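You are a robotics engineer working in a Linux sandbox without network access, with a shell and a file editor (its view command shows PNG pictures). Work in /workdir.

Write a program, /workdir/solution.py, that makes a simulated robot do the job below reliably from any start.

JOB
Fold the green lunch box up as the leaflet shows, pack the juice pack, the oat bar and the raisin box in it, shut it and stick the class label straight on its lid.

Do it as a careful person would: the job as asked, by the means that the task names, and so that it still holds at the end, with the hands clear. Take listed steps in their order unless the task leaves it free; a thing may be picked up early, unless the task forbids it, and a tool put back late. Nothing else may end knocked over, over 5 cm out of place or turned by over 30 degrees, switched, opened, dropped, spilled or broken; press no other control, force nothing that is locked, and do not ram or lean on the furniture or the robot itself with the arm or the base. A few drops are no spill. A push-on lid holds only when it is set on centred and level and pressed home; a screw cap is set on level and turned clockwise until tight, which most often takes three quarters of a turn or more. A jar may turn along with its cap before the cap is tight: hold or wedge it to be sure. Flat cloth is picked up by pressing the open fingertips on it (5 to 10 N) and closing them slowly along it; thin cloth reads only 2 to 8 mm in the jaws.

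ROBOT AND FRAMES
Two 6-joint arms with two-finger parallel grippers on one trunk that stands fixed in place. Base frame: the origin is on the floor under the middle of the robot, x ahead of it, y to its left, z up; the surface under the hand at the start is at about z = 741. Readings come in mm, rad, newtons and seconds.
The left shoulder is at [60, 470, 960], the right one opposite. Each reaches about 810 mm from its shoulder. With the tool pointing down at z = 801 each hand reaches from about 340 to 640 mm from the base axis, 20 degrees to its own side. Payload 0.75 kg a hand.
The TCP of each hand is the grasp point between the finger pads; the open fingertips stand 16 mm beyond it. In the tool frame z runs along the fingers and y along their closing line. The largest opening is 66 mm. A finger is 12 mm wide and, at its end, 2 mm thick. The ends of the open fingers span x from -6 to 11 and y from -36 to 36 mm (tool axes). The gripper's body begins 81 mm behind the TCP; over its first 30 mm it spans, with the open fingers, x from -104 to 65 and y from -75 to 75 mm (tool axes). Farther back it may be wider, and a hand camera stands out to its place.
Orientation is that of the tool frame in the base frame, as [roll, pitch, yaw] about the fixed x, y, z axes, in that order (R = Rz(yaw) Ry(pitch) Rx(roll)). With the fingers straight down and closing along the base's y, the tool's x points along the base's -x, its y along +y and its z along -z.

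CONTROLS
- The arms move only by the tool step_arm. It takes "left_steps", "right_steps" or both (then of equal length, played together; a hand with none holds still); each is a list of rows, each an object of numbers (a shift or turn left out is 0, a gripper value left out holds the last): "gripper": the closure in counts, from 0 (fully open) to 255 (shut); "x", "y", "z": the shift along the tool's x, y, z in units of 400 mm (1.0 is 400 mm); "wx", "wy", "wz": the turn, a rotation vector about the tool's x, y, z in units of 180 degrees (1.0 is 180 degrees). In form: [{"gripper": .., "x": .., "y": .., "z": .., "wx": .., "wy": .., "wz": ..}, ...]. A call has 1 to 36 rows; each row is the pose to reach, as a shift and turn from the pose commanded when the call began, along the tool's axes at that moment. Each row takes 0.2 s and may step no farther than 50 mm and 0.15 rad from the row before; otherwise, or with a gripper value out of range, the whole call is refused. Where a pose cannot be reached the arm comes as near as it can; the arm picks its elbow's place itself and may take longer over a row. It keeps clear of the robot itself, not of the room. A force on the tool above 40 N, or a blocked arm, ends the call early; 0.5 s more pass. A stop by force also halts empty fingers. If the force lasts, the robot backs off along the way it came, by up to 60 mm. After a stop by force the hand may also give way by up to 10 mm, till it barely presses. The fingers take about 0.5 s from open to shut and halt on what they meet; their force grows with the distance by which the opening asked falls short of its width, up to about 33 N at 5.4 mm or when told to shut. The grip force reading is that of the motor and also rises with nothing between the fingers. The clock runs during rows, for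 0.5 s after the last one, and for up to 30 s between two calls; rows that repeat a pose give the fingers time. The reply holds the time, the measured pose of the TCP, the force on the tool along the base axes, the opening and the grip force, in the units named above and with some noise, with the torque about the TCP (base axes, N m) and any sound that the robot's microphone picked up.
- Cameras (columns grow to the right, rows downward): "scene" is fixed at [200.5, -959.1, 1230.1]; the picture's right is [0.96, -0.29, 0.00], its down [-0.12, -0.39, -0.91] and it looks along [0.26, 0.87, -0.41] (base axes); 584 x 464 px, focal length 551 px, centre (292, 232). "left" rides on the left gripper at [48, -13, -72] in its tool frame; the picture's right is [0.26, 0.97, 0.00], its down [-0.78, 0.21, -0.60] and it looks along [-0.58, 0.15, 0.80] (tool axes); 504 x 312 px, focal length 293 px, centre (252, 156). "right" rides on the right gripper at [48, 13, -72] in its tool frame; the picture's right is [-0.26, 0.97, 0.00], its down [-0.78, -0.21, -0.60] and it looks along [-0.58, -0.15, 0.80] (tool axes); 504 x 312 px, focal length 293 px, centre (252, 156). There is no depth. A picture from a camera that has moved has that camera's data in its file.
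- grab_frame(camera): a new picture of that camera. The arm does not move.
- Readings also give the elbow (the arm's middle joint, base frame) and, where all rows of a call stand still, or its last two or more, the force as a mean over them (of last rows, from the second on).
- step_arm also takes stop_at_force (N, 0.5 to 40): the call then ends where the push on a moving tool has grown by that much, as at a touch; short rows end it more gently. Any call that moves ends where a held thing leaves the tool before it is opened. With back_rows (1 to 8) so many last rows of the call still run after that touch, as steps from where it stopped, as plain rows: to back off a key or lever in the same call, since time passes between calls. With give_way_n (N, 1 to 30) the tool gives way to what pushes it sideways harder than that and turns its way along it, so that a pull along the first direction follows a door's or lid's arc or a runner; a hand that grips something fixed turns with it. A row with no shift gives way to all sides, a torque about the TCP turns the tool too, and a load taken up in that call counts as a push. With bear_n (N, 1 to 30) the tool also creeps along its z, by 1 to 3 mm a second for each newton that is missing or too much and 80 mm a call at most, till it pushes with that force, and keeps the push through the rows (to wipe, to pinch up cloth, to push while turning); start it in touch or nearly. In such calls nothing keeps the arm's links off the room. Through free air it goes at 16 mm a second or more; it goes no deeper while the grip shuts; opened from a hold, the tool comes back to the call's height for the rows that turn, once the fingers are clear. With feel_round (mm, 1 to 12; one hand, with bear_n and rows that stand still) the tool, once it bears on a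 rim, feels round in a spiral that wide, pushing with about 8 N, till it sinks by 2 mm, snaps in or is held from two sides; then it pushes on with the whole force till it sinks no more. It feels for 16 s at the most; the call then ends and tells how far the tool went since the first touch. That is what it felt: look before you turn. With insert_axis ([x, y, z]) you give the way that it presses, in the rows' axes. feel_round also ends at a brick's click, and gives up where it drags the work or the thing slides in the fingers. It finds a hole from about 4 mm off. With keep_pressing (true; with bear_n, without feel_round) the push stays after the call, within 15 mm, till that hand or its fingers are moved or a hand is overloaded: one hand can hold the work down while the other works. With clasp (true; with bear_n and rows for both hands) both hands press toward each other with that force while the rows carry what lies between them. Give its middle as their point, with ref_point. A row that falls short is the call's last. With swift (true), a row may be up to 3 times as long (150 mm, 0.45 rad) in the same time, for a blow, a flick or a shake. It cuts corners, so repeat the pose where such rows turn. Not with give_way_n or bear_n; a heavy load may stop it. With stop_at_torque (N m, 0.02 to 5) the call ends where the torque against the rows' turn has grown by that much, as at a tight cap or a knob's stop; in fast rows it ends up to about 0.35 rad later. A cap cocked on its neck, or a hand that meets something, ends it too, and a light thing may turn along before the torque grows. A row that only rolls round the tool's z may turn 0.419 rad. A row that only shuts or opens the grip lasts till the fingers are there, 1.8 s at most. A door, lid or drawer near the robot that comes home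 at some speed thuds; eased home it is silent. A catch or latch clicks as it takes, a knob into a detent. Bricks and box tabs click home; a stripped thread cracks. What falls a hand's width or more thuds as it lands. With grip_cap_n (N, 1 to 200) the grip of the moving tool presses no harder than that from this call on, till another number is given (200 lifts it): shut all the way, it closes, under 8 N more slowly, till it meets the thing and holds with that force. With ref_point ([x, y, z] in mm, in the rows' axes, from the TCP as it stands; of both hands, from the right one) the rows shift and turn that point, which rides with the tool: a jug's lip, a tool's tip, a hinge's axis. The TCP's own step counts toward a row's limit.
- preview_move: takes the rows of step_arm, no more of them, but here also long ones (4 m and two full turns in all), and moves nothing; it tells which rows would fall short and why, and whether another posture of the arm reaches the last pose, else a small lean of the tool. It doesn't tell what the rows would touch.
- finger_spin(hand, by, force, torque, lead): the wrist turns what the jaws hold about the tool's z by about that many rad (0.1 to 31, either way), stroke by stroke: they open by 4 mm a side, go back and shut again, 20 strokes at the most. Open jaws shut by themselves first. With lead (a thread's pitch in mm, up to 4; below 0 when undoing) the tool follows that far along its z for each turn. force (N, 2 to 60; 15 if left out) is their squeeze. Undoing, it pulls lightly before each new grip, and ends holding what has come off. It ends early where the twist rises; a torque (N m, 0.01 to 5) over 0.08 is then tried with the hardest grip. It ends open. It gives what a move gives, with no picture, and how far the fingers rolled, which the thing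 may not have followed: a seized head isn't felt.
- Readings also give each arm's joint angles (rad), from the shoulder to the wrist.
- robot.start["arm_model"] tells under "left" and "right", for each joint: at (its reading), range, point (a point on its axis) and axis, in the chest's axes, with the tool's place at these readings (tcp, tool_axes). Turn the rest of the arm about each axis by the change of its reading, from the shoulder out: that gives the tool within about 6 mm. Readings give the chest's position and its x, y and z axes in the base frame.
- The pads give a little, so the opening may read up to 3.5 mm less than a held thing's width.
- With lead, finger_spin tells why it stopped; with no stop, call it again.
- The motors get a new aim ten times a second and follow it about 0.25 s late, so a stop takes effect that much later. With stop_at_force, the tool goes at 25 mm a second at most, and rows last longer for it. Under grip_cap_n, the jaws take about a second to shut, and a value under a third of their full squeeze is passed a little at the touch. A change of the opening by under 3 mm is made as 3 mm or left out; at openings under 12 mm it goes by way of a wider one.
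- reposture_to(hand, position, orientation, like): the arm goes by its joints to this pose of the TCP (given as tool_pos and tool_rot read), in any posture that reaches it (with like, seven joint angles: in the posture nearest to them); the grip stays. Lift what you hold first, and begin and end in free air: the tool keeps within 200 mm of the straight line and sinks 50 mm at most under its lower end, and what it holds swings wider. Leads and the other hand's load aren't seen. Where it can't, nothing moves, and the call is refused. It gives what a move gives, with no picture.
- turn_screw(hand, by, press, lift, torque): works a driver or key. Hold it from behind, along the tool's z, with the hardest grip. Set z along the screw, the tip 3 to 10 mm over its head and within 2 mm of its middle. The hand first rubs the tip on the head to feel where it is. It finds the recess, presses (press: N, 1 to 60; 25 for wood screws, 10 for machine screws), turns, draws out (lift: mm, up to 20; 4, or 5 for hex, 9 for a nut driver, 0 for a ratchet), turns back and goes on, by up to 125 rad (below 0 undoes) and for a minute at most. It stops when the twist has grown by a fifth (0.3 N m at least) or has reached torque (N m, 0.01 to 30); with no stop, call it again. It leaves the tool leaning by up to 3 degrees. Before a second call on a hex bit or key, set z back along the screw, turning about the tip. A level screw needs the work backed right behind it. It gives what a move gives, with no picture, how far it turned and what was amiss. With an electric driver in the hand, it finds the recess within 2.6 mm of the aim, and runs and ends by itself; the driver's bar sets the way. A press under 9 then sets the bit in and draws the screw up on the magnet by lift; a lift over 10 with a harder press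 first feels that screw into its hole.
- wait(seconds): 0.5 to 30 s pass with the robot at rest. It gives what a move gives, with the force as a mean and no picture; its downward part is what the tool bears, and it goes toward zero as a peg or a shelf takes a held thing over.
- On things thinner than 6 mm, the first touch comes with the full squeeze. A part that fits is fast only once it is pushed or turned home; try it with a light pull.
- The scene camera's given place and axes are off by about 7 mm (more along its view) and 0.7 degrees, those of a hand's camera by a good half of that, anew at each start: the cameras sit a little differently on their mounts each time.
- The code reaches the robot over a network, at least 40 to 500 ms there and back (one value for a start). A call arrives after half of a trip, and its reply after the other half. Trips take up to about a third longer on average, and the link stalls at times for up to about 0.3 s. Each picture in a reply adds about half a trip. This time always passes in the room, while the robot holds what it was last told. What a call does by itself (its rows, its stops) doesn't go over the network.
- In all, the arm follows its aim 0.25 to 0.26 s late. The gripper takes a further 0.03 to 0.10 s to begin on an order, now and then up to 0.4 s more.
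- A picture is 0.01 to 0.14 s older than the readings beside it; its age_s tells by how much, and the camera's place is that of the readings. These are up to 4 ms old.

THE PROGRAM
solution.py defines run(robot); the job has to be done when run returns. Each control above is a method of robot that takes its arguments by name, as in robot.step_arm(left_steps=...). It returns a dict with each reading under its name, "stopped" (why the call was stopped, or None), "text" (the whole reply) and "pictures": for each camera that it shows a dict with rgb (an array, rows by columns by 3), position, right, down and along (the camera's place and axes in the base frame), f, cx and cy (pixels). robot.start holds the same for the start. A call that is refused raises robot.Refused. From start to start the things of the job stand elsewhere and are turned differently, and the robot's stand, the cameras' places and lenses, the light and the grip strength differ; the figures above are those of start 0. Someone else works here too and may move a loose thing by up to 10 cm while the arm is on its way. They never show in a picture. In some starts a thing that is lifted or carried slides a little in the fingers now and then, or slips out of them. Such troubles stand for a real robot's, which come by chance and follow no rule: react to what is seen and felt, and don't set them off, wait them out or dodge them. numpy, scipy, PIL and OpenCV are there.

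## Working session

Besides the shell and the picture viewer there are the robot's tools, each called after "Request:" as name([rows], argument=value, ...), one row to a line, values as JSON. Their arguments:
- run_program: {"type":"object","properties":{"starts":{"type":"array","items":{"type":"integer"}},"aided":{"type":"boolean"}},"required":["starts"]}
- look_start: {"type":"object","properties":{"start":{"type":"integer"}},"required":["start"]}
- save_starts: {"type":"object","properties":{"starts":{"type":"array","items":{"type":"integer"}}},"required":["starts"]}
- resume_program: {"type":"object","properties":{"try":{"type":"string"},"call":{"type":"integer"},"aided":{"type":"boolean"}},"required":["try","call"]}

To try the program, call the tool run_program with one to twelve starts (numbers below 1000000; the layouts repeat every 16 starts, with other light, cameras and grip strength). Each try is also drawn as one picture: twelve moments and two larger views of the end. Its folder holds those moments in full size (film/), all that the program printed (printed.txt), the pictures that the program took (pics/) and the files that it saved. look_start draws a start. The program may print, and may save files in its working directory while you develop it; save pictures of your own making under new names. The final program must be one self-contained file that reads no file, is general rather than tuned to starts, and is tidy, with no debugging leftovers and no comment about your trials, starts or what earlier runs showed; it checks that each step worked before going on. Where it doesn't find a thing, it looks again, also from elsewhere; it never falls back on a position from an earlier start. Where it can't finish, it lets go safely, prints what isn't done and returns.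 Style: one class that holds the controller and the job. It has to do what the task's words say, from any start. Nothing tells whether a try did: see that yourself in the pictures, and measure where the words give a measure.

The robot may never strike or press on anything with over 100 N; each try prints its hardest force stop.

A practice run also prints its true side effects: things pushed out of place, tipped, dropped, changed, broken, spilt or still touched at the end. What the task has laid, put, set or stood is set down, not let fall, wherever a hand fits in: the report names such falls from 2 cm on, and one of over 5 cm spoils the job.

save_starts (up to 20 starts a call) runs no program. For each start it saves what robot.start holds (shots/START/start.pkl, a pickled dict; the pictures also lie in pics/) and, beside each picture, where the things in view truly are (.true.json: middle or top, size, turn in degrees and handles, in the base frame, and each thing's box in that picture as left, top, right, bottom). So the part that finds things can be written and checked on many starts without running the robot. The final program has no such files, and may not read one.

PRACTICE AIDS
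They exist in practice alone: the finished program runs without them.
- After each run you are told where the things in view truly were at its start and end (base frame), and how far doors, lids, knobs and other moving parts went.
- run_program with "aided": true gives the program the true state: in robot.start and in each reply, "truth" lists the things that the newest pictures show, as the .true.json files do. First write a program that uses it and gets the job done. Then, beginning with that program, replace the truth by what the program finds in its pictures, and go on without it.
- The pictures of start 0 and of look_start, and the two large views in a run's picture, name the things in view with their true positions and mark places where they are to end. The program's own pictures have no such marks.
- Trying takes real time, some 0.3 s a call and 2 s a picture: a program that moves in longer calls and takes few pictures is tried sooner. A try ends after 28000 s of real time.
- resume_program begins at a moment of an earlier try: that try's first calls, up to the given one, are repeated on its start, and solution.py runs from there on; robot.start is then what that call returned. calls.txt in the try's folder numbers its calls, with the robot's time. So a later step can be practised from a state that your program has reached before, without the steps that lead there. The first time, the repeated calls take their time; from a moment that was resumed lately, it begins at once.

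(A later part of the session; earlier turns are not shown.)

```bash
cd /workdir && cat dev/src/40_plan.py dev/src/50_survey.py
```

```text
    # ---- Planning ----

    def obstacles(self, hand, without=(), other_posture=None):
        """Points on everything but the box and this arm."""
        other = HANDS[hand == 'left']
        other_arm = self.arm_bodies(other, self.posture(other) if other_posture is None else other_posture, OPEN)
        return self.cloud(self.room_bodies(without) + other_arm + [(self.pedestal, shift(SHOULDER[hand]))])

    def clearance(self, hand, q, opening, points):
        """How far the arm, with what it carries, keeps from the points, the table and itself."""
        bodies = self.arm_bodies(hand, q, opening)
        bodies += [(body, bodies[0][1] @ pose) for body, pose in self.load]
        lowest = min(apply(pose, body.corners)[:, 2].min() for body, pose in bodies)
        return min(lowest - self.state[TABLE], self.gap(bodies, points), self.gap(bodies[4:6], self.cloud(bodies[3:4])) + 5)

    def joint_rows(self, hand, start, goal):
        """Postures from start to goal, near enough to each other to be rows."""
        poses = [self.forward(hand, q) for q in np.linspace(start, goal, 9)]
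        need = max(max(norm(b[:3, 3] - a[:3, 3]) / 34, norm(turn_between(a, b)) / 6.2) for a, b in zip(poses, poses[1:]))
        return np.linspace(start, goal, int(max(8 * need, np.abs(goal - start).max() / 0.25)) + 2)[1:]

    def route(self, hand, goal, opening):
        """A clear way to a posture, through raised postures if need be."""
        start = self.aim[hand] + self.offsets(hand)
        points = np.vstack([self.obstacles(hand), self.cloud(self.box_bodies())])
        ends = [self.clearance(hand, q, opening, points) - 2 for q in (start, goal)]
        for attempt in range(60):
            vias = [q - min(0.15 * attempt, 0.6) * vec(0, 1, 0, 0, 0, 0) + (attempt > 4) * self.random.normal(0, 0.2, 6)
                    for q in (start, goal)]
            if attempt > 4:
                vias = [q + (via - q) * self.random.uniform(0.3, 1.3) for q, via in zip((start, goal), vias)]
            stops = [start] + [np.clip(via, JOINT_LOW, JOINT_HIGH) for via in vias if attempt] + [goal]
            qs = np.vstack([self.joint_rows(hand, a, b) for a, b in zip(stops, stops[1:])])
            if all(self.clearance(hand, qs[i], opening, points) > min(18, ends[0] + 3 * i, ends[1] + 3 * max(len(qs) - 2 - i, 0))
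                   for i in self.random.permutation(len(qs))):
                return qs
        raise Setback('there is no clear way for the arm')

    def travel(self, hand, goal, opening=None):
        """Takes a hand to a true posture and makes it the working hand."""
        if hand != self.hand:
            self.park(self.hand)
        opening = self.opening[hand] if opening is None else opening
        qs = self.route(hand, goal, opening) - self.offsets(hand)
        self.hand = hand
        self.drive(hand, qs, [opening] * len(qs))
        if hand in self.adrift or np.abs(self.read_joints(hand) - qs[-1]).max() > 0.2:
            self.reposture(hand, qs[-1])

    def park(self, hand):
        if np.abs(self.posture(hand) - PARKED).max() > 0.15:
            self.hand = hand
            self.travel(hand, PARKED, OPEN)

    def look(self, target, toward=Z, distance=210.0, insist=4.0, hand=None, roll=None):
        """A hand camera's picture of the target, from as near to the given side as is handy."""
        hand = hand or self.hand
        sides = [unit(toward)] + [vec(cos(a) * cos(e), sin(a) * cos(e), sin(e)) for e in (78, 60, 42) for a in range(0, 360, 30)]
        cameras = np.array([frame(target + distance * side, -side, vec(1, 0.1, 0.01)) @ turn(Z, spin)
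                            for side in sides for spin in range(0, 360, 30)])
        qs = self.inverse(hand, cameras @ inv(MOUNT[hand]), 1)
        cost = norm(qs - self.posture(hand), axis=1) + insist * norm(cameras[:, :3, 2] + unit(toward), axis=1)
        if roll is not None:
            cost += 2 * np.abs(qs[:, 5] - roll)
        points = np.vstack([self.obstacles(hand), self.cloud(self.box_bodies())])
        for i in np.argsort(cost):
            if self.joint_room(qs[i:i + 1]) > 0 and self.clearance(hand, qs[i], OPEN, points) > 22:
                self.travel(hand, qs[i], OPEN)
                return self.snap(hand)
        raise Setback('there is no place to look from')

    @staticmethod
    def at_tip(pose, opening, finger=0):
        """The waypoint that puts the tip of a finger (-1 or 1), or the point between the tips, at a pose."""
        return pose @ shift(-TIP - finger * opening / 2 * Y), opening

    def stroke_is_clear(self, hand, qs, openings, things, panels):
        """The whole hand keeps off the things; all but the fingers keeps off the table and these panels."""
        return all(self.gap(self.arm_bodies(hand, qs[i], openings[i]), things) > 7 and self.clearance(hand, qs[i], None, panels) > 0.5
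                   for i in self.random.permutation(len(qs)))

    def choose(self, make, variants, moving=(), touching=(), margin=0.0):
        """The hand, first posture and variant for a stroke. make(**variant) gives its legs, each a list of waypoints."""
        panels = self.cloud(self.box_bodies(without=moving) or [(self.plate, np.eye(4))])
        options = []
        for rank, variant in enumerate(variants):
            poses, openings = self.course(make(**variant))
            for hand, bend in itertools.product(self.workers, (1, -1)):
                qs = self.inverse(hand, poses, bend)
                room = self.joint_room(qs)
                if room > margin:
                    cost = 0.2 * rank / len(variants) - min(room, 0.25) + 0.01 * norm(qs[0] - self.posture(hand))
                    options.append((cost, hand, qs, openings, variant))
        for _, hand, qs, openings, variant in sorted(options, key=lambda option: option[0]):
            if self.stroke_is_clear(hand, qs, openings, self.obstacles(hand, touching, PARKED), panels):
                return hand, qs[0], variant
        return None

    def begin(self, make, variants, moving=(), touching=(), may_shift=True):
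        """Brings a hand to the start of a stroke, checks that the box is still there, and gives the stroke's legs."""
        for _ in range(8):
            choice = self.choose(make, variants, moving, touching)
            if choice is None:
                if not may_shift:
                    break
                self.make_way(make, variants, moving, touching)
                continue
            hand, q, variant = choice
            planned, opening = make(**variant)['enter'][0]
            self.travel(hand, q, opening)
            self.loosen(1.0, 0.5)
            if not self.observe([self.snap(hand)], scales=(2.5, 1, 1)):
                self.review()
                continue
            self.variant, legs = variant, make(**variant)
            if norm(legs['enter'][0][0][:3, 3] - planned[:3, 3]) < 15:
                return legs
        raise Setback('the hand cannot get at the box')

    def review(self, doubts=(), slide=6.0):
        """Looks what a stroke has done to the box, from more sides if the first look leaves it in doubt."""
        self.loosen(slide)
        views = [self.snap('scene'), self.snap(self.hand)]
        for attempt in range(4):
            if self.observe(views, doubts):
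                return
            toward = apply(turn(Z, self.state[YAW] + 50 * (-1) ** attempt), vec(0, -0.5, 1))
            hand_view = self.look(apply(self.footing(), vec(0, 20, 30)), toward, 260)
            views = [self.snap('scene'), hand_view]
        raise Setback('the box cannot be made out')

    def course(self, legs):
        """The poses and openings of a whole stroke, in coarse steps."""
        waypoints = sum(legs.values(), [])
        return self.rows(waypoints[:1] + waypoints, swing=12)

    def placed(self, place):
        """The estimate with the box at another place (x, y, yaw)."""
        state = self.state.copy()
        state[PLACE] = place
        return state

    def elbow_room(self, places):
        """For each place, how far the box would keep from the other things, and its floor from the table's edge."""
        own = apply(inv(self.footing()), self.cloud(self.box_bodies()))[::5]
        others = cKDTree(self.cloud(self.room_bodies()))
        room = []
        for place in places:
            footing = self.footing(self.placed(place))
            inside = apply(inv(self.table) @ footing, self.panels['floor'].body.corners)[:, 0].min()
            room.append(min(others.query(apply(footing, own), distance_upper_bound=40)[0].min(), inside))
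        return np.array(room)

    def make_way(self, make, variants, moving, touching):
        """Shifts the box to the nearest place where the stroke can be made."""
        state, here = self.state, self.state[PLACE]
        handles = self.handles()
        steps = corners(*[np.arange(-240, 241, 30)] * 2, np.arange(-180, 180, 15) if handles else (0,))
        moves = np.array([self.footing(self.placed(here + step)) for step in steps]) @ inv(self.footing())
        room = np.full(len(steps), -1.0)
        for variant in variants:
            poses = moves[:, None] @ np.array(self.course(make(**variant))[0])
            for hand, bend in itertools.product(self.workers, (1, -1)):
                room = np.maximum(room, self.joint_room(self.inverse(hand, poses, bend)))
        cost = norm(steps * (1, 1, 2), axis=1) - 800 * np.minimum(room, 0.25)
        least = min(self.elbow_room([here])[0] - 3, 22)
        for i in np.argsort(cost):
            places = here + np.outer(spread(0, 1, 20 / (1 + norm(steps[i] * (1, 1, 3)))), steps[i])
            if room[i] < 0.08 or self.elbow_room(places[-1:])[0] < least or self.elbow_room(places).min() < least:
                continue
            self.state = self.placed(places[-1])
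            possible = self.choose(make, variants, moving, touching, 0.08)
            self.state = state
            if possible and any(self.slide(places[:1 + len(places) // parts], handles) for parts in (1, 2)):
                return
        raise Setback('there is no room to turn the box')

    # ---- Finding the things ----

    def wake(self):
        """Raises both hands; this also tells exactly what pose they are commanded to."""
        for hand in HANDS:
            self.reposture(hand, self.read_joints(hand) - vec(0, 0.15, 0, 0, 0, 0))

    def find_blank(self):
        view = self.snap('scene')
        _, _, sizes, middles = cv2.connectedComponentsWithStats(np.uint8(view.vote > 0))
        self.state[:3] = self.on_level(view, middles[1 + sizes[1:, 4].argmax()], self.state[TABLE])
        self.state = self.search([view], self.state, 200, np.arange(0, 360, 10))
        return self.observe([view])

    def calibrate(self, hand):
        """Looks at the blank from many postures, which shows the arm's joint offsets."""
        home = bearing(SHOULDER[hand] - self.state[:3])
        for spot, side, rise, distance, roll in (((0, 50), 0, 65, 330, 0), ((-120, 0), 70, 45, 200, -1.2), ((-90, 140), 160, 65, 180, -2.6),
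                                                 ((110, 110), 0, 80, 170, -2.6), ((130, -50), -90, 45, 180, 0), ((-110, -80), -70, 45, 170, 1.4),
                                                 ((120, 60), 90, 70, 170, 2.6), ((-120, 70), 0, 50, 170, 1.2)):
            toward = vec(cos(home + side) * cos(rise), sin(home + side) * cos(rise), sin(rise))
            view = self.look(apply(self.footing(), vec(*spot, 0)), toward, distance, hand=hand, roll=roll)
            self.observe([view], scales=(8, 5, 2.5, 1, 1))
```

```bash
cd /workdir && cat dev/src/60_fold.py; cat dev/harness.py dev/build.py; cat dev/last_test.py
```

```text
    # ---- Folding ----

    def across(self, name, along=0.0, flip=1, pitch=0.0, base=None):
        """Gives a maker of waypoints in the plane across a crease.

        Its point is (outward, upward) from the crease, and its lean is the direction from the
        fingertips to the wrist, counted like the crease's angle. Pitch leans the hand along the crease.
        """
        panel = self.panels[name]
        base = self.panel_poses()[panel.parent] if base is None else base
        plane = np.array([panel.out, Z])

        def waypoint(point, lean, opening, finger=0):
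            back = polar(1, lean) @ plane
            origin = panel.pivot + along * panel.axis + point @ plane + 4.9 * abs(sin(pitch)) * back
            pose = frame(origin, -back * cos(pitch) - panel.axis * sin(pitch), flip * polar(1, lean + 90) @ plane)
            return self.at_tip(base @ pose, opening, finger * flip)
        return waypoint

    def carried_by(self, name):
        return [key for key, panel in self.panels.items() if self.panels[name].index in panel.chain]

    @staticmethod
    def spring_back(peak):
        """The angle that a crease keeps of the largest that it was bent to."""
        return 0.58 * peak - 7

    def pinch_legs(self, name, tilt, dip, squeeze=4.2, **place):
        at = self.across(name, base=self.footing(), **place)
        length, angle = self.panels[name].length, max(self.angle(name), 0)
        slant = min(angle + dip, 16)
        lean = 90 + angle - slant
        heel = vec(-4.6, CARD / 2)
        span = length * (cos(slant) - 0.06 * sin(slant)) - heel[0]
        wide = min(span + 4, OPEN)
        return dict(enter=[at(heel + polar(height, lean), lean, wide, INNER) for height in (75, 6 + length * sin(slant))],
                    touch=[at(heel + polar(1, lean), lean, wide, INNER)],
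                    press=[at(heel, lean, wide, INNER)],
                    lift=[at(heel, a, span - squeeze - 3.3 * ((a - lean + 15) // 22), INNER)
                          for a in (lean, lean, *spread(lean, 90 + tilt, 7.6))],
                    leave=[at(heel + (0, 3), 85 + tilt, span - 4, INNER), at(heel + (0, 6), 110, wide, INNER),
                           at(heel + (15, 0) + polar(80, 110), 110, OPEN, INNER)])

    def pinch(self, name, alongs, enough=19):
        """Bends a flat panel up: one finger pins the card behind the crease, the other lifts the edge."""
        for dip in (2.4, 2.0, 2.8, 1.5, 2.4, 3.3, 1.0, 2.0):
            if self.angle(name) > enough:
                return
            variants = choices(tilt=(50, 40), dip=(dip,), along=alongs, pitch=(0, 12, -12), flip=(1, -1))
            legs = self.begin(partial(self.pinch_legs, name), variants, self.carried_by(name))
            push = 22 if self.angle(name) < 5 else 16
            self.move(legs['enter'], stride=15)
            self.settle(legs['enter'][-1], 1.2)
            with contextlib.suppress(Setback):
                self.move(legs['touch'], stride=4)
                self.move(legs['press'], dwell=2, push=push)
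                self.move(legs['lift'], swing=8, push=0.7 * push)
            self.move(legs['leave'])
            self.state = self.bent({name: self.angle(name) + 20})
            self.review([([name], 0, 50)])
        raise Setback(f'the {name} does not come off the table')

    def holds_card(self):
        if not 1.0 < self.width() < 4.2:
            raise Setback('the card is not in the fingers')

    def grip_legs(self, name, edge, heading, flip, poses, slacks=(), axis=None, depth=17.0, opening=30.0):
        """Takes a panel by its faces at a point of its edge, with the wrist toward heading, and leads it through poses.

        With slack, the hand stays behind the panel by that angle about the axis, and only the outer fingertip pushes it.
        """
        grip = frame(vec(*edge, CARD / 2), -vec(*polar(1, heading), 0), flip * Z)
        first = poses[0] @ grip
        first[:3, 3] = apply(self.panel_poses()[name], grip[:3, 3])
        aside = first @ shift(-flip * np.clip((first[2, 3] - self.state[TABLE] - 12) / 2, 5, opening / 2) * Y)
        reach = min(depth, (aside[2, 3] - self.state[TABLE] - 4) / max(-first[2, 2], 0.01))
        grip = grip @ shift(depth * Z)
        axis = self.panels[name].axis if axis is None else axis
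        back = shift(-CARD / 2 * Z) @ grip
        lead = [self.at_tip(pose @ turn(axis, -slack, back[:3, 3]) @ back, 4 + depth * sin(min(slack, 90)) + slack / 15, OUTER * flip)
                if slack else self.at_tip(pose @ grip, 0) for pose, slack in itertools.zip_longest(poses, slacks)]
        return dict(enter=[self.at_tip(aside @ shift(ahead * Z), wide, OUTER * flip)
                           for ahead, wide in ((-50, opening + 20), (-12, opening), (reach, opening))],
                    grip=[self.at_tip(blend(first @ shift(reach * Z), poses[0] @ grip, 0.7), 9), lead[0]],
                    lead=lead[1:],
                    leave=[self.at_tip(poses[-1] @ grip @ shift(-out * Z), wide)
                           for out, wide in ((0, 12), (0, 24), (depth + 12, 24), (depth + 55, OPEN))])

    def lead(self, legs):
        self.move(legs['enter'], stride=12)
        self.move(legs['grip'], stride=8, dwell=2)
        self.move(legs['lead'])
        self.move(legs['leave'])

    def handles(self):
        """The raised panels by which the box can be led: name, point of the edge, heading, angle."""
        found = []
        if self.angle('front') > 16:
            angles = [self.angle('front')] if self.angle('front') > 50 else (90, 65, 40)
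            found += [('front', (x, -112.7), -90 + lean, angle) for lean in (0, 25, -25) for angle in angles for x in (35, -35)]
        return found

    def slide_legs(self, places, handle, flip):
        name, edge, heading, angle = handle
        poses = [self.pose_of(name, {name: a}) for a in spread(max(self.angle(name), 39), angle, 6)]
        poses += [self.footing(self.placed(place)) @ inv(self.footing()) @ poses[-1] for place in places]
        return self.grip_legs(name, edge, heading, flip, poses)

    def drag_legs(self, places, spin):
        spots = [apply(self.footing(self.placed(place)), vec(0, 45, CARD)) for place in places]
        poses = [frame(spot, -Z, vec(*polar(1, spin), 0)) for spot in spots]
        return dict(enter=[self.at_tip(shift(height * Z) @ poses[0], OPEN) for height in (80, 8, 1)],
                    lead=[self.at_tip(pose, OPEN) for pose in poses], leave=[self.at_tip(shift(90 * Z) @ poses[-1], OPEN)])

    def slide(self, places, handles):
        """Slides the box along places, by a raised panel or else under the fingertips. False if no hand can."""
        if handles:
            make, variants = partial(self.slide_legs, places), choices(handle=handles, flip=(1, -1))
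        else:
            make, variants = partial(self.drag_legs, places), choices(spin=self.state[YAW] + vec(0, 180))
        if not self.choose(make, variants, self.panels):
            return False
        legs = self.begin(make, variants, self.panels, may_shift=False)
        if handles:
            self.lead(legs)
            doubts = [([self.variant['handle'][0]], 10, 100)]
        else:
            self.move(legs['enter'], stride=15)
            self.move(legs['lead'][:1], push=8)
            self.move(legs['lead'], stride=15, push=8)
            self.move(legs['lead'][-1:])
            self.move(legs['leave'])
            doubts = []
        self.state = self.placed(places[-1])
        self.review(doubts, slide=12)
        return True

    def wall_legs(self, name, side, peak, flip, lean=0):
        x, ear = SIDES[side], f'{side} back ear'
        rest = self.spring_back(peak) + 4
        if name == 'front':
            over = [(140, 0), (154, 20), (peak, 60), (peak, 60)]
            angles, slacks = through((max(self.angle(name), 38), 0), *over, *over[::-1], (rest, 0)).T
            return self.grip_legs(name, (35 * x, -112.7), -90 + x * lean, flip, [self.pose_of(name, {name: a}) for a in angles], slacks)
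        start = max(self.angle(name) + 3, 18)
        keys = (start, max(self.angle(ear), 64 - 1.2 * start)), (90, 5), *[(peak, -12)] * 3, (rest, 5)
        return self.grip_legs(ear, (133 * x, 102), 90 - x * lean, flip, [self.pose_of(ear, {name: a, ear: e}) for a, e in through(*keys)], depth=22)

    def raise_wall(self, name, variants):
        """Takes a wall by its faces and bends it so far over that it springs back to nearly upright."""
        self.lead(self.begin(partial(self.wall_legs, name), variants, self.carried_by(name)))
        self.state = self.bent({name: self.spring_back(self.variant['peak'])})
        self.review([([name], 0, 100)], slide=12)

    def pose_of(self, name, angles):
        return self.panel_poses(self.bent(angles))[name]

    def ear_legs(self, name, peak, flip, lean, tilt=6):
        """While the ear is turned, the far end of its wall is pressed on the table, so that the box does not turn along."""
        panel = self.panels[name]
        x, y = panel.out[0], self.panels[panel.parent].out[1]
        footing = self.footing()
        keys = (self.angle(name), 0), (90, tilt / 2), *[(peak, tilt)] * 2, (90, tilt / 2), (self.spring_back(peak) + 3, 0)
        poses = [footing @ turn(-x * Y, heel, vec(100 * x, 0, 0)) @ inv(footing) @ self.pose_of(name, {name: angle})
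                 for angle, heel in through(*keys)]
        edge = np.interp(lean, (0, 40), (131, 145)) * x, np.interp(lean, (0, 40), (103.5, 95.5)) * y
        return self.grip_legs(name, edge, y * (90 - x * lean), flip, poses, depth=20)

    def fold_ear(self, name, variants):
        self.lead(self.begin(partial(self.ear_legs, name), variants, [name]))
        self.state = self.bent({name: self.spring_back(self.variant['peak'])})
        self.review([([name], 0, 110)], slide=15)

    def side_legs(self, side, flip, pitch, y, curl=140):
        """Curls a side wall up by its edge, changes over to one fingertip on its back and pushes it down inside."""
        names = [f'{side} {part}' for part in ('outer', 'top', 'inner')]
        x, inner = SIDES[side], names[-1]
        keys = through((66, 4, 4, 0), (88, 17, 15, 0), (85, curl - 102, 17, 0), (85, 56, 24, 165 - curl), (85, 60, 35, 100))
        if self.angle(names[1]) > 25:
            keys = through((*map(self.angle, names), 0), (76, curl - 82, 6, 0), (82, 76, 7, 165 - curl), (85, 78, 17, 100))
        legs = self.grip_legs(inner, (221 * x, y), 90 - x * (90 + pitch), flip,
                              [self.pose_of(inner, dict(zip(names, key))) for key in keys], keys[:, 3], depth=22)
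        at = self.across(names[0], -x * y, flip, x * pitch, self.footing())

        def pushing(slope, out, lean, opening=None):
            tip = vec(-3, 62.5) + polar(out, 180 + slope)
            return at(tip, lean, opening or 4 - tip[0], INNER)

        del legs['leave']
        legs['swap'] = [pushing(0, 38, 78, 5), pushing(2, 38, 104, 5), pushing(7, 38, 104, OPEN), pushing(12, 38, 78, OPEN)]
        legs['push'] = [pushing(22, 42, 84), pushing(38, 44, 90), pushing(55, 45, 90)]
        legs['squeeze'] = [at(vec(-3.4, 18), 90, 0)]
        legs['leave'] = [at(vec(4, height), 90, OPEN, OUTER) for height in (18, 110)]
        return legs

    def heel_legs(self, side, by, peak, flip, lean=0):
        """Heels the tray over on the crease of a side wall, by the front wall or its ear, so that the table bends the crease."""
        x, outer, ear = SIDES[side], self.panels[f'{side} outer'], f'{side} front ear'
        name, edge = ('front', (60 * x, -112.7)) if by == 'wall' else (ear, (125 * x, -107))
        footing = self.footing()
        now = self.angle('front'), self.angle(ear)
        keys = (*now, 0, 0), (90, 90, 0, 0), (90, 90, 12, 2), (90, 90, peak, 2), (90, 90, peak, 2), (90, 90, 0, 0), (*now, 0, 0)
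        poses = [shift(-sink * Z) @ footing @ turn(-outer.axis, heel, outer.pivot) @ inv(footing) @ self.pose_of(name, {'front': wall, ear: e})
                 for wall, e, heel, sink in through(*keys)]
        return self.grip_legs(name, edge, -90 - x * lean, flip, poses, depth=32)

    def crease_legs(self, side, peak, **place):
        """Takes a side wall so deep that the fingers span its two upper creases, and bends the lowest one alone."""
        at = self.across(f'{side} outer', **place)
        angle = self.angle(f'{side} outer')
        lean = max(angle + 3, 28)
        rest = self.spring_back(peak) + 2

        def under(depth, gap):
            return at(polar(123, angle) - polar(depth, lean) - polar(gap, lean + 90), lean, OPEN, OUTER)

        def holding(angle, opening=0, radius=45):
            return at(polar(radius, angle), angle, opening)

        return dict(enter=[under(-45, 8), under(-8, 14), under(78, np.clip(angle - 15, 5, 14))],
                    grip=[holding(lean + 7, 6), holding(lean + 7)],
                    lead=[holding(a) for a, in through([lean + 7], [peak], [peak], [rest])],
                    leave=[holding(rest, 14), holding(rest, 36), holding(rest, 36, 135), holding(rest, OPEN, 175)])

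    def top_legs(self, side, peak, **place):
        """Takes a side wall with the fingertips on its narrow top, and bends the middle crease alone."""
        at = self.across(f'{side} outer', **place)
        outer, top = self.angle(f'{side} outer'), self.angle(f'{side} top')
        rest = self.spring_back(peak)

        def holding(outer, top, opening=0, out=1.5):
            return at(polar(58, outer) + polar(out, outer + top), outer + top, opening)

        return dict(enter=[holding(outer, top, 50, 110), holding(outer, top, 40, 75), holding(outer, top, 30)],
                    grip=[holding(outer, top, 8), holding(outer, top)],
                    lead=[holding(*angles) for angles in through((outer, top), (72, 20), (70, 70), *[(163 - peak, peak)] * 2, (outer, rest))],
                    leave=[holding(outer, rest, 14), holding(outer, rest, 36), holding(outer, rest, 40, 80), holding(outer, rest, OPEN, 115)])

    def lid_legs(self, side, peak, flip, lean):
        """Takes the lid by a wing and leans it forward, which sets the back wall upright and bends the lid's crease."""
        x, wing = SIDES[side], f'{side} wing'
        keys = (80, self.angle('lid') + 4), (90, 10), *[(92, peak)] * 2, (80, max(self.spring_back(peak) - 4, 0))
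        poses = [self.pose_of(wing, {'back': back, 'lid': lid}) for back, lid in through(*keys)]
        return self.grip_legs(wing, (125 * x, 199), 90 - x * lean, flip, poses, depth=24)


import builtins,pickle,base64,zlib,time,traceback
np.set_printoptions(precision=1,suppress=True,linewidth=220)
MOCK=None
_out=open('out.txt','w')
def print(*a): builtins.print(*a,file=_out,flush=True)
TN={'front':'front wall','back':'back wall','lid':'lid','flap':'tuck flap'}
for _s in SIDES:
    TN.update({f'{_s} front ear':f'{_s} front ear',f'{_s} back ear':f'{_s} back ear',f'{_s} outer':f'{_s} outer wall',f'{_s} top':f'{_s} wall top',f'{_s} inner':f'{_s} inner wall',f'{_s} wing':f'{_s} lid wing'})
def abbr(n): return ''.join(w[0] for w in n.split()) if ' ' in n else n[:2]
class Spy:
    def __init__(s,r): s.r=r; s.start=r.start; s.Refused=r.Refused; s.n=0; s.truth={}; s.new={}; s.note(r.start); s.log=[]
    def note(s,L):
        s.new={t['name'].replace('green lunch box ',''):t for t in L.get('truth') or []}; s.truth.update(s.new)
    def __getattr__(s,name):
        def call(**k):
            L=getattr(s.r,name)(**k); s.n+=1; s.note(L)
            if name!='grab_frame':
                extra=[l for l in L['text'].split('\n') if not l.startswith(('left_','right_','t:','chest','left joints','right joints','stops so far'))]
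                if extra: print('  !',s.n,' '.join(extra).split(';')[0][:110])
            return L
        return call
KEEP=('aim','adrift','push','variant','command','friction','opening','hand','things','casts','state','covariance','load','workers','table','memory')
class Dev(LunchBoxJob):
    verbose=0; cheat=False
    def __init__(s,robot):
        super().__init__(Spy(robot)); s.obs=[]; s.pics={}; s.ck={}
        if CKPT:
            d=pickle.loads(zlib.decompress(base64.b85decode(CKPT))); s.robot.n=d.pop('n'); s.robot.truth=d.pop('truth'); s.__dict__.update(d)
    def mark(s,name):
        s.ck[name]=pickle.dumps(dict({k:getattr(s,k) for k in KEEP if hasattr(s,k)},n=s.robot.n,truth=s.robot.truth)); print('== MARK',name,s.robot.n,'t',s.reply['t'],'cpu',round(time.process_time()))
    def prepare(s,cam,pic):
        v=super().prepare(cam,pic); v.n=s.robot.n
        s.pics[v.n,cam]=dict(pic={k:x for k,x in pic.items() if k!='rgb'},reply={k:x for k,x in s.reply.items() if k not in('pictures','truth','text','arm_model')},truth=s.robot.new,state=s.state.copy())
        return v
    def brief(s,T=None):
        T=s.robot.new if T is None else T; b=T.get('green lunch box'); o=''
        if b: o='d%s %.1f t%s '%(apply(inv(s.footing()),vec(*b['centre'])-1.5*Z),wrap(b['yaw']-s.state[YAW]),b['tilt'])
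        return o+' '.join('%s=%.0f'%(abbr(n),T[t]['now']) for n,t in TN.items() if t in T and abs(T[t]['now']-s.angle(n))>1.5)
    def observe(s,views,doubts=(),*a,**k):
        s.obs.append(dict(views=[(v.n,v.camera) for v in views],doubts=doubts,a=a,k=k,state=s.state.copy(),cov=s.covariance.copy(),things=pickle.dumps({n:(t.body.corners,t.pose) for n,t in s.things.items()}),casts={c:[np.median(x,0)] if x else [] for c,x in s.casts.items()},truth=dict(s.robot.truth)))
        old=s.state.copy(); ok=super().observe(views,doubts,*a,**k); T={}
        for v in views: T.update(s.pics[v.n,v.camera]['truth'])
        s.obs[-1].update(after=s.state.copy(),seen=T,ok=ok)
        print('obs%d'%(len(s.obs)-1),views[-1].n,''.join(v.camera[0] for v in views),'ok' if ok else 'FAIL','%d/%d'%s.quality[::-1],'mv %.0f %.0f'%(norm((s.state-old)[:2]),(s.state-old)[YAW]),' '.join('%s:%.0f'%(abbr(n) if n!='floor' else 'tip',s.angle(n)) for n,p in s.panels.items() if abs(s.state-old)[p.index]>2),'|',s.brief(T))
        if s.cheat:
            for n,t in TN.items():
                if t in T and abs(T[t]['now']-s.angle(n))>3: s.state[s.panels[n].index]=T[t]['now']
        return ok
    def move(s,w,*a,**k):
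        try: super().move(w,*a,**k)
        finally:
            if s.verbose:
                R=s.footing()[:3,:3]
                print('  mv',s.robot.n,'err',(apply(s.tool(),TIP)-apply(w[-1][0],TIP))@R,'F',(np.array(s.reply[s.hand+'_contact_force'])@R).round(),'w %.0f/%.1f %.0f'%(w[-1][1],s.width(),s.reply[s.hand+'_gripper_force']),s.brief())
    def slide(s,places,h):
        r=super().slide(places,h)
        if r: print('slid',places[-1]-places[0],'to',places[-1],s.variant)
        return r
    def begin(s,make,*a,**k):
        L=super().begin(make,*a,**k); print('begin',s.robot.n,getattr(make,'func',make).__name__,[x for x in getattr(make,'args',[]) if isinstance(x,str)],s.hand,*s.variant.values()); return L
    def why(s,make,variants,moving=(),hand='left',chart=True):
        R=np.arange(260,661,50); A=np.arange(-180,180,10); M=np.full((len(R),len(A)),-1.); PP=s.panel_poses()
        for v in variants:
            poses,_=s.course(make(**v)); B=[(b,p) for p in poses for b in [s.lens[hand]]+s.gripper]
            g={n:s.gap(B,apply(PP[n],s.panels[n].body.cloud)) for n in s.panels if n not in moving}; g['table']=min(apply(p,b.corners)[:,2].min() for b,p in B)-s.state[TABLE]
            bad={n:round(x) for n,x in g.items() if x<1}
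            if bad: print(*v.values(),bad); continue
            mv=np.array([[s.footing(s.placed((60+r,SHOULDER[hand][1],a))) for a in A] for r in R])@inv(s.footing())
            for b in(1,-1): M=np.maximum(M,s.joint_room(s.inverse(hand,mv[:,:,None]@np.array(poses),b)))
        d=s.state[:3]-SHOULDER[hand]; print('    -180     -90      0        90   now r %.0f yaw %.0f'%(norm(d[:2]),wrap(s.state[YAW]-bearing(d))))
        for r,m in zip(R,M):
            if chart and m.max()>0: print(r,''.join('#' if x>.15 else '+' if x>0 else '.' for x in m))
    def true_things(s):
        T=s.robot.truth
        for n,(size,_) in FOOD.items():
            if n in T: s.things[n]=SimpleNamespace(body=solid(corners(*np.outer(size,(-.5,.5)))),pose=shift(T[n]['centre'])@turn(Z,T[n]['yaw']))
        if 'class label' in T:
            t=T['class label']; s.things['feeder']=SimpleNamespace(body=solid(corners((-60,60),(-42,102),(-75,2))),pose=shift(t['centre'])@turn(Z,t['yaw']))
    def true_table(s,i):
        cx,cy,n,d=((346,-134,-7,135),(406,114,31,279),(318,360,54,147),(354,-8,14,157),(355,-97,-1,120),(324,430,55,105),(297,25,12,164),(347,133,12,133),(309,389,52,226),(340,28,14,145),(195,639,54,136),(377,-28,4,115),(413,209,15,194),(417,-10,0,219),(506,25,-13,119),(372,-6,12,211))[i%16]
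        s.table=shift(vec(cx,cy,s.state[TABLE]))@turn(Z,n)@shift(-d*X)
        s.things['leaflet']=SimpleNamespace(body=solid(np.vstack([corners((485,600),(-350,350),(0,)),corners((580,600),(-350,350),(200,))]),20),pose=s.table)
    def angles(s,cam='scene'):
        s.snap(cam); T=s.robot.truth; print('   now',' '.join('%s=%.0f'%(abbr(n),T[t]['now']) for n,t in TN.items() if t in T and abs(T[t]['now'])>2))
def run(robot):
    j=Dev(robot)
    try: test(j)
    except Exception as e: print(*['%s:%d'%(f.name,f.lineno) for f in traceback.extract_tb(e.__traceback__)][1:],repr(e))
    finally:
        j.mark('end'); pickle.dump(dict(obs=j.obs,pics=j.pics,ck=j.ck),open('log.pkl','wb'))
# usage: build.py [try mark] < test.py
import sys,glob,pickle,base64,zlib
src=''.join(open(f).read() for f in sorted(glob.glob('/workdir/dev/src/*.py')))
ck=''
if len(sys.argv)>2:
    d=glob.glob(f'/workdir/runs/{sys.argv[1]}*')[0]; b=pickle.load(open(d+'/log.pkl','rb'))['ck'][sys.argv[2]]
    ck=base64.b85encode(zlib.compress(b)).decode(); print('resume',d.split('/')[-1],pickle.loads(b)['n'])
t=sys.stdin.read(); open('/workdir/dev/last_test.py','w').write(t)
s=src+'\nCKPT=%r\n'%ck+open('/workdir/dev/harness.py').read()+t
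compile(s,'s','exec'); open('/workdir/solution.py','w').write(s)
def st(j,tag,side='left',cam=True):
    j.snap('scene')
    if cam: j.snap(j.hand)
    T=j.robot.truth; b=T['green lunch box']
    print(tag,j.robot.n,'w%.1f'%j.width(),'box',apply(inv(j.footing()),vec(*b['centre']))[:2].round(),round(wrap(b['yaw']-j.state[YAW])),b['tilt'],*['%s=%.1f'%(abbr(n),T[TN[n]]['now']) for n in TN if n in('front','back') or side in n and 'wing' not in n],(np.array(j.reply[j.hand+'_contact_force'])@j.footing()[:3,:3]).round())
def crease(j,side,V):
    mk=partial(j.crease_legs,side); mo=j.carried_by(side+' outer')
    if MOCK: j.why(mk,V,mo)
    L=j.begin(mk,V,mo)
    j.move(L['enter'],stride=12); st(j,'enter',side); j.move(L['grip'],stride=8,dwell=2); st(j,'grip',side)
    k=int(np.argmax([apply(inv(j.footing()),p[:3,3])[0]*-SIDES[side] for p,_ in L['lead']]))
    for a,b in ((0,k-4),(k-4,k-2),(k-2,k+1),(k+1,99)): j.move(L['lead'][a:b]); st(j,'lead',side)
    j.move(L['leave']); j.state=j.bent({side+' outer':j.spring_back(j.variant['peak'])}); j.review([([side+' outer'],10,80)],slide=12); j.angles()
def roll(j,side,V):
    mk=partial(j.side_legs,side); mo=j.carried_by(side+' outer')
    if MOCK: j.why(mk,V,mo)
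    L=j.begin(mk,V,mo); j.mark('ready')
    j.move(L['enter'],stride=12); j.move(L['grip'],stride=8,dwell=2); st(j,'grip',side)
    k=sum(w==0 for _,w in L['lead'])
    for tag,way,o in [('curl',L['lead'][:k],{})]+[('slack',L['lead'][i:i+4],dict(swing=4)) for i in range(k,len(L['lead']),4)]+[('swap',L['swap'][:3],dict(stride=6)),('swap',L['swap'][3:],dict(stride=6))]+[('push',[w],dict(stride=6)) for w in L['push']]+[('squeeze',L['squeeze'],dict(stride=8,dwell=3))]:
        mv(j,way,**o); st(j,tag,side,cam=False)
    j.mark("squeezed")
    for i in range(12):
        if j.width()<10: break
        j.reply=j.robot.wait(seconds=5); st(j,'wait',side,cam=False)
    j.mark('closed')
    if 7<j.width()<10: pump(j,side,8)
    mv(j,L['leave']); st(j,'left',side)
def setfront(j,a):
    V=choices(handle=[('front',(x,-112.7),-90+l,a) for l in (0,25,-25) for x in (35,-35)],flip=(1,-1))
    j.lead(j.begin(partial(j.slide_legs,[]),V,j.panels)); j.state=j.bent({'front':a}); j.review([(['front'],50,95)]); j.angles()
def mv(j,way,**o):
    for _ in range(6):
        try: return j.move(way,**o)
        except Slipped: pass
def top(j,side,V):
    mk=partial(j.top_legs,side); mo=j.carried_by(side+' outer')+j.carried_by('lid')
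    if MOCK: j.why(mk,V,mo)
    L=j.begin(mk,V,mo)
    j.move(L['enter'],stride=12); st(j,'enter',side); j.move(L['grip'],stride=8,dwell=2); st(j,'grip',side)
    k=int(np.argmax([apply(inv(j.footing()),p[:3,3])[0]*-SIDES[side] for p,_ in L['lead']]))
    for a,b in ((0,k+1),(k+1,99)): j.move(L['lead'][a:b]); st(j,'lead',side)
    j.move(L['leave']); j.state=j.bent({side+' top':j.spring_back(j.variant['peak'])}); j.review([([side+' outer'],10,80),([side+' top'],10,80)],slide=12); j.angles()
def pump(j,side,n,y=-6):
    V=j.variant; x=SIDES[side]
    def at(p,l,w,f=0): return j.across(side+' outer',-x*2,V['flip'],x*V['pitch'],j.footing())(vec(*p),l,w,f)
    for i in range(n):
        mv(j,[at((-5,18),90,14)],dwell=1); st(j,'ease',side,cam=False)
        mv(j,[at((-3,18),90,0)],dwell=2)
        mv(j,[at((-3,18),102,0)],swing=0.7,dwell=10,push=14); st(j,'lean',side,cam=False)
        mv(j,[at((-5,18),102,18)],dwell=1)
def test(j):
    def at(p,l,w,f=0,pitch=26): return j.across('left outer',-6,-1,-pitch,j.footing())(vec(*p),l,w,f)
    def z(): return apply(inv(j.footing())@j.tool(),TIP)[2]
    def s(t): st(j,t+' z%.1f lid%.0f'%(z(),j.robot.truth['lid']['now']),cam=False)
    s('start')
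    mv(j,[at((-4,16),90,14)],dwell=2,push=1); s('ease')
    mv(j,[at((-4,16),90,0)],dwell=2); s('shut')
    mv(j,[at((-4,16),90,0)],dwell=3,push=20); s('push')
    for l in np.arange(94,131,3.5):
        w=8+40*sin(l-90)
        mv(j,[(at((-8,16),l,w,INNER)[0],0)],swing=0.1,push=20+(l-90)/3); s('lean%d'%l)
        if j.robot.truth['left wall top']['now']>88: break
    mv(j,[(at((-8,16),l,w,INNER)[0],w+15)],dwell=3); s('ease')
```

```bash
cd /workdir && ls runs | tail -8; ls runs/065*/ runs/065*/film; cat dev/o.sh dev/ed.py dev/mock.py; cat runs/065*/out.txt | tail -20; ls /tmp/t.py
```

```text
058_start12
059_start12
060_start12
061_start12
062_start12
063_start12
064_start12
065_start12
runs/065_start12/:
calls.txt
film
film.png
log.pkl
out.txt
pics
printed.txt
solution.py

runs/065_start12/film:
00_612s.png
01_613s.png
02_615s.png
03_616s.png
04_618s.png
05_636s.png
06_644s.png
07_660s.png
08_668s.png
09_676s.png
10_687s.png
11_687s.png
#!/bin/bash
# o.sh [pattern-to-drop] : out.txt of the latest run(s)
n=$(ls /workdir/runs | sort | tail -1 | cut -d_ -f1)
for d in /workdir/runs/${n}_*; do echo "# $(basename $d)"; grep -Ev "${1:-^obs.* ok }" $d/out.txt | cut -c1-${W:-230}; done
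import re,glob
def F(n): return glob.glob(f'/workdir/dev/src/{n}*.py')[0]
def sub(n,a,b):
    s=open(F(n)).read(); assert s.count(a)==1,(s.count(a),a); open(F(n),'w').write(s.replace(a,b))
def put(n,text):
    "replace (or append) whole methods"
    for m in re.split(r'(?m)(?<!@staticmethod\n)^(?=    (?:@staticmethod|def ))',text.strip('\n')+'\n'):
        if not m.strip(): continue
        name=re.search(r'def (\w+)',m).group(1); m=m.rstrip('\n')+'\n\n'
        for f in sorted(glob.glob('/workdir/dev/src/*.py')):
            s=open(f).read(); k=find(name,s)
            if k: open(f,'w').write(s[:k.start()]+m+s[k.end():]); break
        else: open(F(n),'a').write(m)
def find(name,s): return re.search(r'(?ms)^(    @staticmethod\n)?    def %s\(.*?(?=^    (?:@|def |# ----)|^\S|\Z)'%name,s)
def drop(*names):
    for name in names:
        for f in glob.glob('/workdir/dev/src/*.py'):
            s=open(f).read(); k=find(name,s)
            if k: open(f,'w').write(s[:k.start()]+s[k.end():])
if __name__=='__main__':
    import sys
    for name in sys.argv[1:]:
        for f in glob.glob('/workdir/dev/src/*.py'):
            k=find(name,open(f).read())
            if k: print(k.group(0),end='')
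# mock.py start... : runs solution.py's test on a kinematic stand-in (no physics, predictions are believed)
import sys,os,pickle,glob,json,time
os.makedirs('/tmp/mock',exist_ok=True); os.chdir('/tmp/mock')
def one(i):
    G={}; exec(compile(open('/workdir/solution.py').read(),'/workdir/solution.py','exec'),G); globals().update({k:v for k,v in G.items() if k not in('print','__builtins__')})
    J=G['LunchBoxJob']; T={}
    for f in glob.glob(f'/workdir/shots/{i%16}/pics/*.true.json'):
        for t in json.load(open(f))['things']: T[t['name']]=t
    class R:
        class Refused(Exception): pass
        def __init__(s):
            s.start=pickle.load(open(f'/workdir/shots/{i%16}/start.pkl','rb')); s.start['truth']=list(T.values()); s.L=dict(s.start,text='t:',truth=[]); j=J(s); s.cmd=j.command; s.q=j.aim; s.pics=0
        def put(s,h):
            P=s.cmd[h]; s.L=dict(s.L,**{h+'_tool_pos':list(P[:3,3]),h+'_tool_rot':list(Rotation.from_matrix(P[:3,:3]).as_euler('xyz')),h+'_joint angles':np.insert(s.q[h]*JOINT_SIGN[h],2,0)}); return s.L
        def goto(s,h,P,near):
            s.cmd[h]=P; s.q[h]=min((J.inverse(h,[P],b)[0] for b in(1,-1)),key=lambda q:norm(q-near))
        def reposture_to(s,hand,position,orientation,like):
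            P=shift(position);P[:3,:3]=Rotation.from_euler('xyz',orientation).as_matrix(); s.goto(hand,P,np.delete(like,2)*JOINT_SIGN[hand]); return s.put(hand)
        def step_arm(s,**k):
            for h in HANDS:
                B=s.cmd[h]
                for r in k.get(h+'_steps',[]):
                    P=B@shift(400*vec(r['x'],r['y'],r['z']))@turn(180*vec(r['wx'],r['wy'],r['wz']))
                    if max(norm(P[:3,3]-s.cmd[h][:3,3])/50,norm(turn_between(P,s.cmd[h]))/8.59)>1+2*k.get('swift',0): raise s.Refused('row too long')
                    s.goto(h,P,s.q[h]); s.L['t']=round(s.L['t']+.2,1); s.L[h+'_gripper_width']=max(s.min_w,66*(1-r['gripper']/255))
                s.put(h)
            return s.L
        min_w=2.2
        def wait(s,**k): return s.L
        def grab_frame(s,camera): s.pics+=1; return dict(pictures=s.start['pictures'])
    def observe(s,views,*a,**k):
        s.quality=(1,1)
        if not hasattr(s,'got') and not G['CKPT']: b=T['green lunch box']; s.state[:3]=vec(*b['centre'])-1.5*Z; s.state[YAW]=b['yaw']; s.got=1
        return True
    J.observe=observe; prep=J.prepare; cache={}
    J.prepare=lambda s,c,p: cache.get(c) or cache.setdefault(c,prep(s,c,p))
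    r=R(); G['MOCK']=r
    if G['CKPT']:
        d=pickle.loads(zlib.decompress(base64.b85decode(G['CKPT']))); r.cmd=d['command']; r.q=d['aim']
        for h in HANDS: r.put(h)
        r.start=dict(r.L)
    t=time.time(); G['run'](r); o=open('out.txt').read().split('\n')
    print('START',i,'cpu',round(time.time()-t),'pics',r.pics); print('\n'.join(l for l in o if os.environ.get('V') or not l.startswith(('obs','  mv'))))
for i in sys.argv[1:]: one(int(i))
start z34.9 lid8 292 w8.5 box [ 0. -5.] -1 1 fr=79.6 ba=79.7 lfe=90.0 lbe=90.0 lo=90.5 lt=55.6 li=122.8 [-1. -2. 12.]
ease z27.1 lid9 294 w12.8 box [ -3. -10.] 0 0 fr=79.9 ba=80.0 lfe=89.9 lbe=89.9 lo=90.4 lt=53.1 li=120.1 [1. 4. 1.]
shut z28.1 lid9 296 w8.0 box [  3. -12.] 0 2 fr=80.1 ba=80.2 lfe=89.9 lbe=89.9 lo=90.5 lt=57.4 li=122.0 [ 2.  4. -6.]
push z26.7 lid9 298 w8.0 box [  3. -13.] -1 1 fr=80.3 ba=80.3 lfe=89.9 lbe=89.9 lo=90.4 lt=58.6 li=120.9 [-1. -3. 19.]
lean94 z26.5 lid9 301 w8.2 box [  3. -13.] -1 0 fr=80.9 ba=81.0 lfe=89.9 lbe=89.9 lo=90.4 lt=61.4 li=118.2 [ 1. -2. 17.]
lean97 z26.3 lid9 303 w8.8 box [  3. -13.] -1 0 fr=81.3 ba=81.3 lfe=90.0 lbe=90.0 lo=90.4 lt=63.7 li=116.1 [-2. -3. 15.]
lean101 z25.9 lid9 305 w10.0 box [  3. -13.] -1 0 fr=81.6 ba=81.6 lfe=90.0 lbe=90.0 lo=90.4 lt=66.8 li=113.2 [-3. -2. 16.]
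lean104 z25.6 lid9 307 w12.0 box [  3. -13.] 0 0 fr=82.0 ba=82.1 lfe=90.0 lbe=90.0 lo=90.5 lt=72.1 li=108.1 [-2. -0. 15.]
lean108 z25.6 lid9 309 w14.5 box [  3. -13.] 0 0 fr=82.5 ba=82.5 lfe=90.0 lbe=90.0 lo=90.5 lt=77.3 li=103.0 [-2. -1. 17.]
  ! 310 heard: click, click
lean111 z24.9 lid8 311 w16.5 box [  3. -13.] 0 0 fr=83.2 ba=83.2 lfe=90.0 lbe=90.0 lo=90.5 lt=81.6 li=98.8 [-4. -3. 16.]
lean115 z24.3 lid7 313 w19.2 box [  3. -13.] 0 0 fr=83.8 ba=83.6 lfe=90.0 lbe=90.0 lo=90.5 lt=84.5 li=96.0 [-4. -3. 16.]
lean118 z23.8 lid6 315 w22.0 box [  4. -14.] 0 0 fr=84.4 ba=84.0 lfe=90.0 lbe=90.0 lo=90.5 lt=88.6 li=91.9 [-4. -3. 16.]
ease z33.3 lid7 317 w41.8 box [  3. -13.] 0 3 fr=87.4 ba=86.9 lfe=89.4 lbe=89.4 lo=89.5 lt=87.4 li=91.9 [ 2.  1. -6.]
== MARK end 317 t 686.4 cpu 2
/tmp/t.py
```

View /workdir/runs/003_start11/pics/139_right.png

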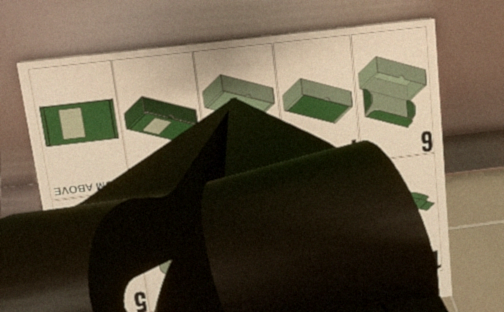

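View /workdir/runs/065_start12/film.png

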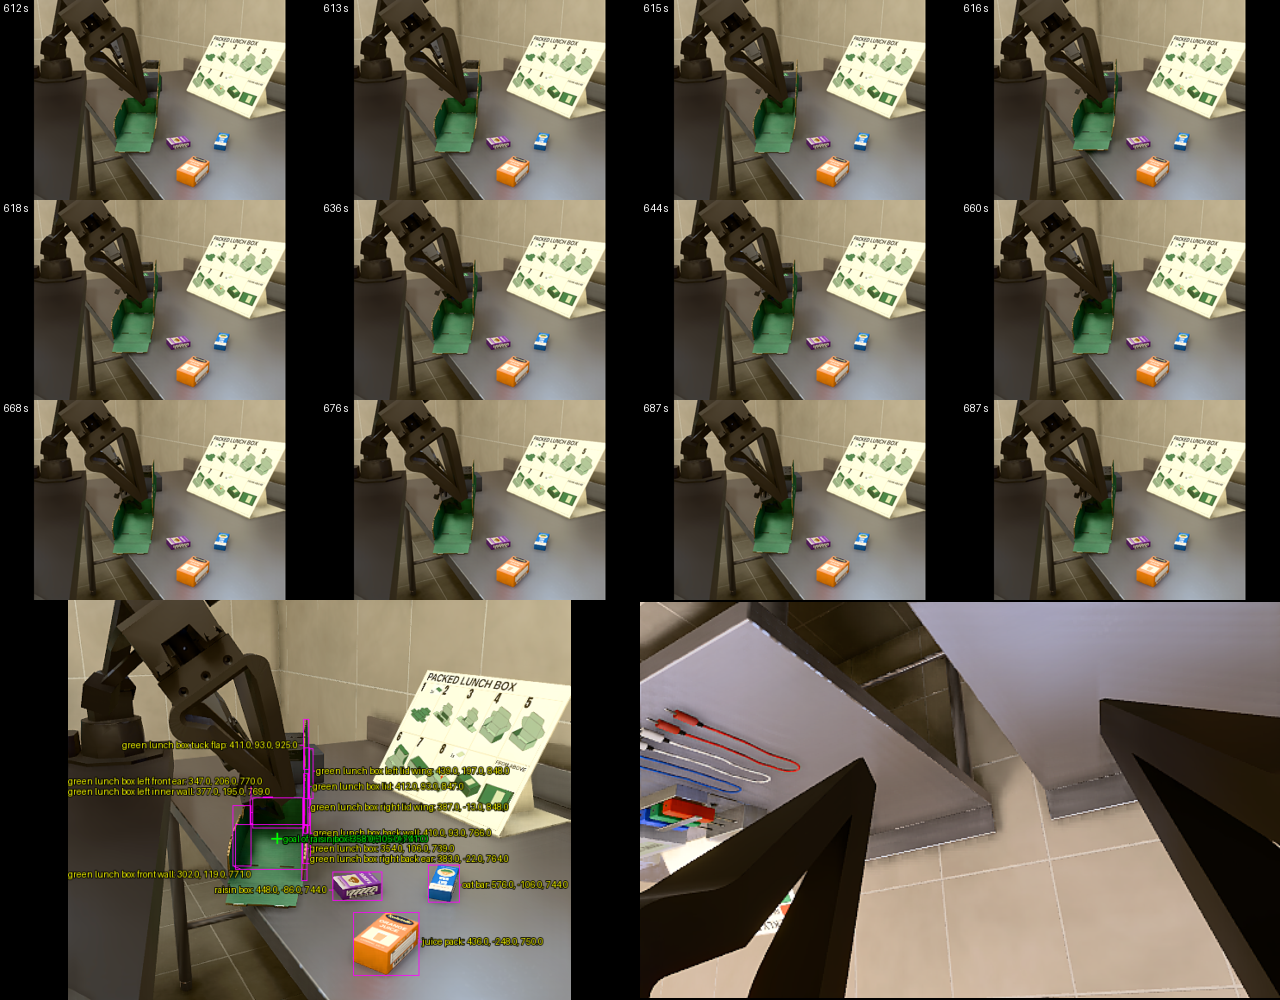

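```bash
cd /workdir && for d in runs/*; do echo "$(basename $d) $(stat -c %y $d/solution.py | cut -c12-19) $(stat -c %y $d/film.png | cut -c12-19) $(tail -1 $d/calls.txt | cut -c1-40)"; done | awk '{k=substr($1,1,3); c[k]++; l[k]=l[k]"\n"$0} END{for(k in c) if(c[k]>1||k>="062") print l[k]}' | sort | grep . | head -50; cat dev/lay.py
```

```text
005_start11 00:33:23 00:00:00 145 212.1 s step_arm
005_start8 00:33:23 00:00:00 145 251.0 s step_arm
013_start11 00:59:26 00:00:00 296 308.3 s step_arm
013_start14 00:59:26 00:00:00 296 303.6 s step_arm
024_start11 01:44:27 00:00:00 3 2.2 s grab_frame
024_start12 01:44:27 00:00:00 3 2.3 s grab_frame
062_start12 04:46:37 00:00:00 339 704.0 s step_arm
063_start12 04:57:03 00:00:00 233 451.1 s step_arm
064_start12 04:59:35 00:00:00 331 705.0 s step_arm
065_start12 05:05:06 00:00:00 317 686.6 s grab_frame
import sys,json,glob; sys.path.insert(0,'/workdir/dev')
from lib0 import *
HALF=np.array([(0,-101),(5.5,-102.5),(9.5,-106.5),(11,-112.8),(96.5,-112.7),(96.5,-110.6),(120.7,-109.1),(145.6,-95.2),(145.7,-61.5),(141,-56.7),(96.5,-57.9),(96.5,-56),(158.5,-55.3),(158.5,-51.5),(221,-48.3),(221.2,48.1),(158.5,51.3),(158.5,55.2),(96.5,56.1),(96.5,58.3),(141,56.6),(145.9,61.5),(146,94.8),(120.9,108.9),(96.5,110.7),(96.5,113.4),(88.5,113.9),(88.5,115.6),(102.1,120.5),(112.3,128),(122.8,139),(136.9,160.6),(136.9,194.8),(88.6,212.2),(88.5,219),(82.8,219),(82.6,254.1),(77,264.9),(65.8,271.3),(0,271.3)])
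OUT=np.r_[HALF,(HALF*[-1,1])[::-1]]
TAB=[(-7,135),(31,279),(54,147),(14,157),(-1,120),(55,105),(12,164),(12,133),(52,226),(14,145),(54,136),(4,115),(15,194),(0,219),(-13,119),(12,211)]
def things(i):
    T={}
    for f in glob.glob(f'/workdir/shots/{i}/pics/*.true.json'):
        for t in json.load(open(f))['things']: T[t['name']]=t
    return T
if __name__=='__main__':
    ims=[]
    for i in range(16):
        T=things(i); im=np.full((290,480,3),255,np.uint8)
        px=lambda P:np.int32([[(1100-p[1])/4,(1000-p[0])/4] for p in P])
        def poly(P,t,col): cv2.polylines(im,[px((Rz(t['yaw'])[:2,:2]@np.array(P).T).T+t['centre'][:2])],True,col)
        rect=lambda a,b:np.array([(-a,-b),(a,-b),(a,b),(-a,b)])/2
        b=T['green lunch box']; poly(OUT,b,(0,140,0)); poly(rect(196,108),b,(0,140,0))
        for n,c in (('juice pack',(0,120,255)),('oat bar',(255,0,0)),('raisin box',(160,0,160)),('class label',(0,0,255))):
            if n in T: poly(rect(*T[n]['size'][:2]),T[n],c)
        l=T['class label']; poly(rect(120,118)+[0,42.4],l,(0,0,0))
        cv2.polylines(im,[px([(170,590),(170,-590),(-100,-590),(-100,590)])],True,(80,80,80))
        a,d=TAB[i]; n=Rz(a)[:2,0];t=Rz(a)[:2,1];e=b['centre'][:2]-n*d
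        for k in (0,490): cv2.polylines(im,[px([e+n*k-t*900,e+n*k+t*900])],False,(150,150,150))
        for y in (470,-470):
            for r in (3,300,550): cv2.circle(im,tuple(map(int,px([(60,y)])[0])),r//4,(200,200,255))
        cv2.putText(im,str(i),(5,20),0,.7,(0,0,0)); im[0]=0;im[:,0]=0; ims.append(im)
        print(i,[(k[:3],v['centre'][:2],v['yaw']) for k,v in T.items() if not k.startswith('green')])
    cv2.imwrite('/tmp/m.png',np.vstack([np.hstack(ims[k:k+4]) for k in range(0,16,4)]))
```

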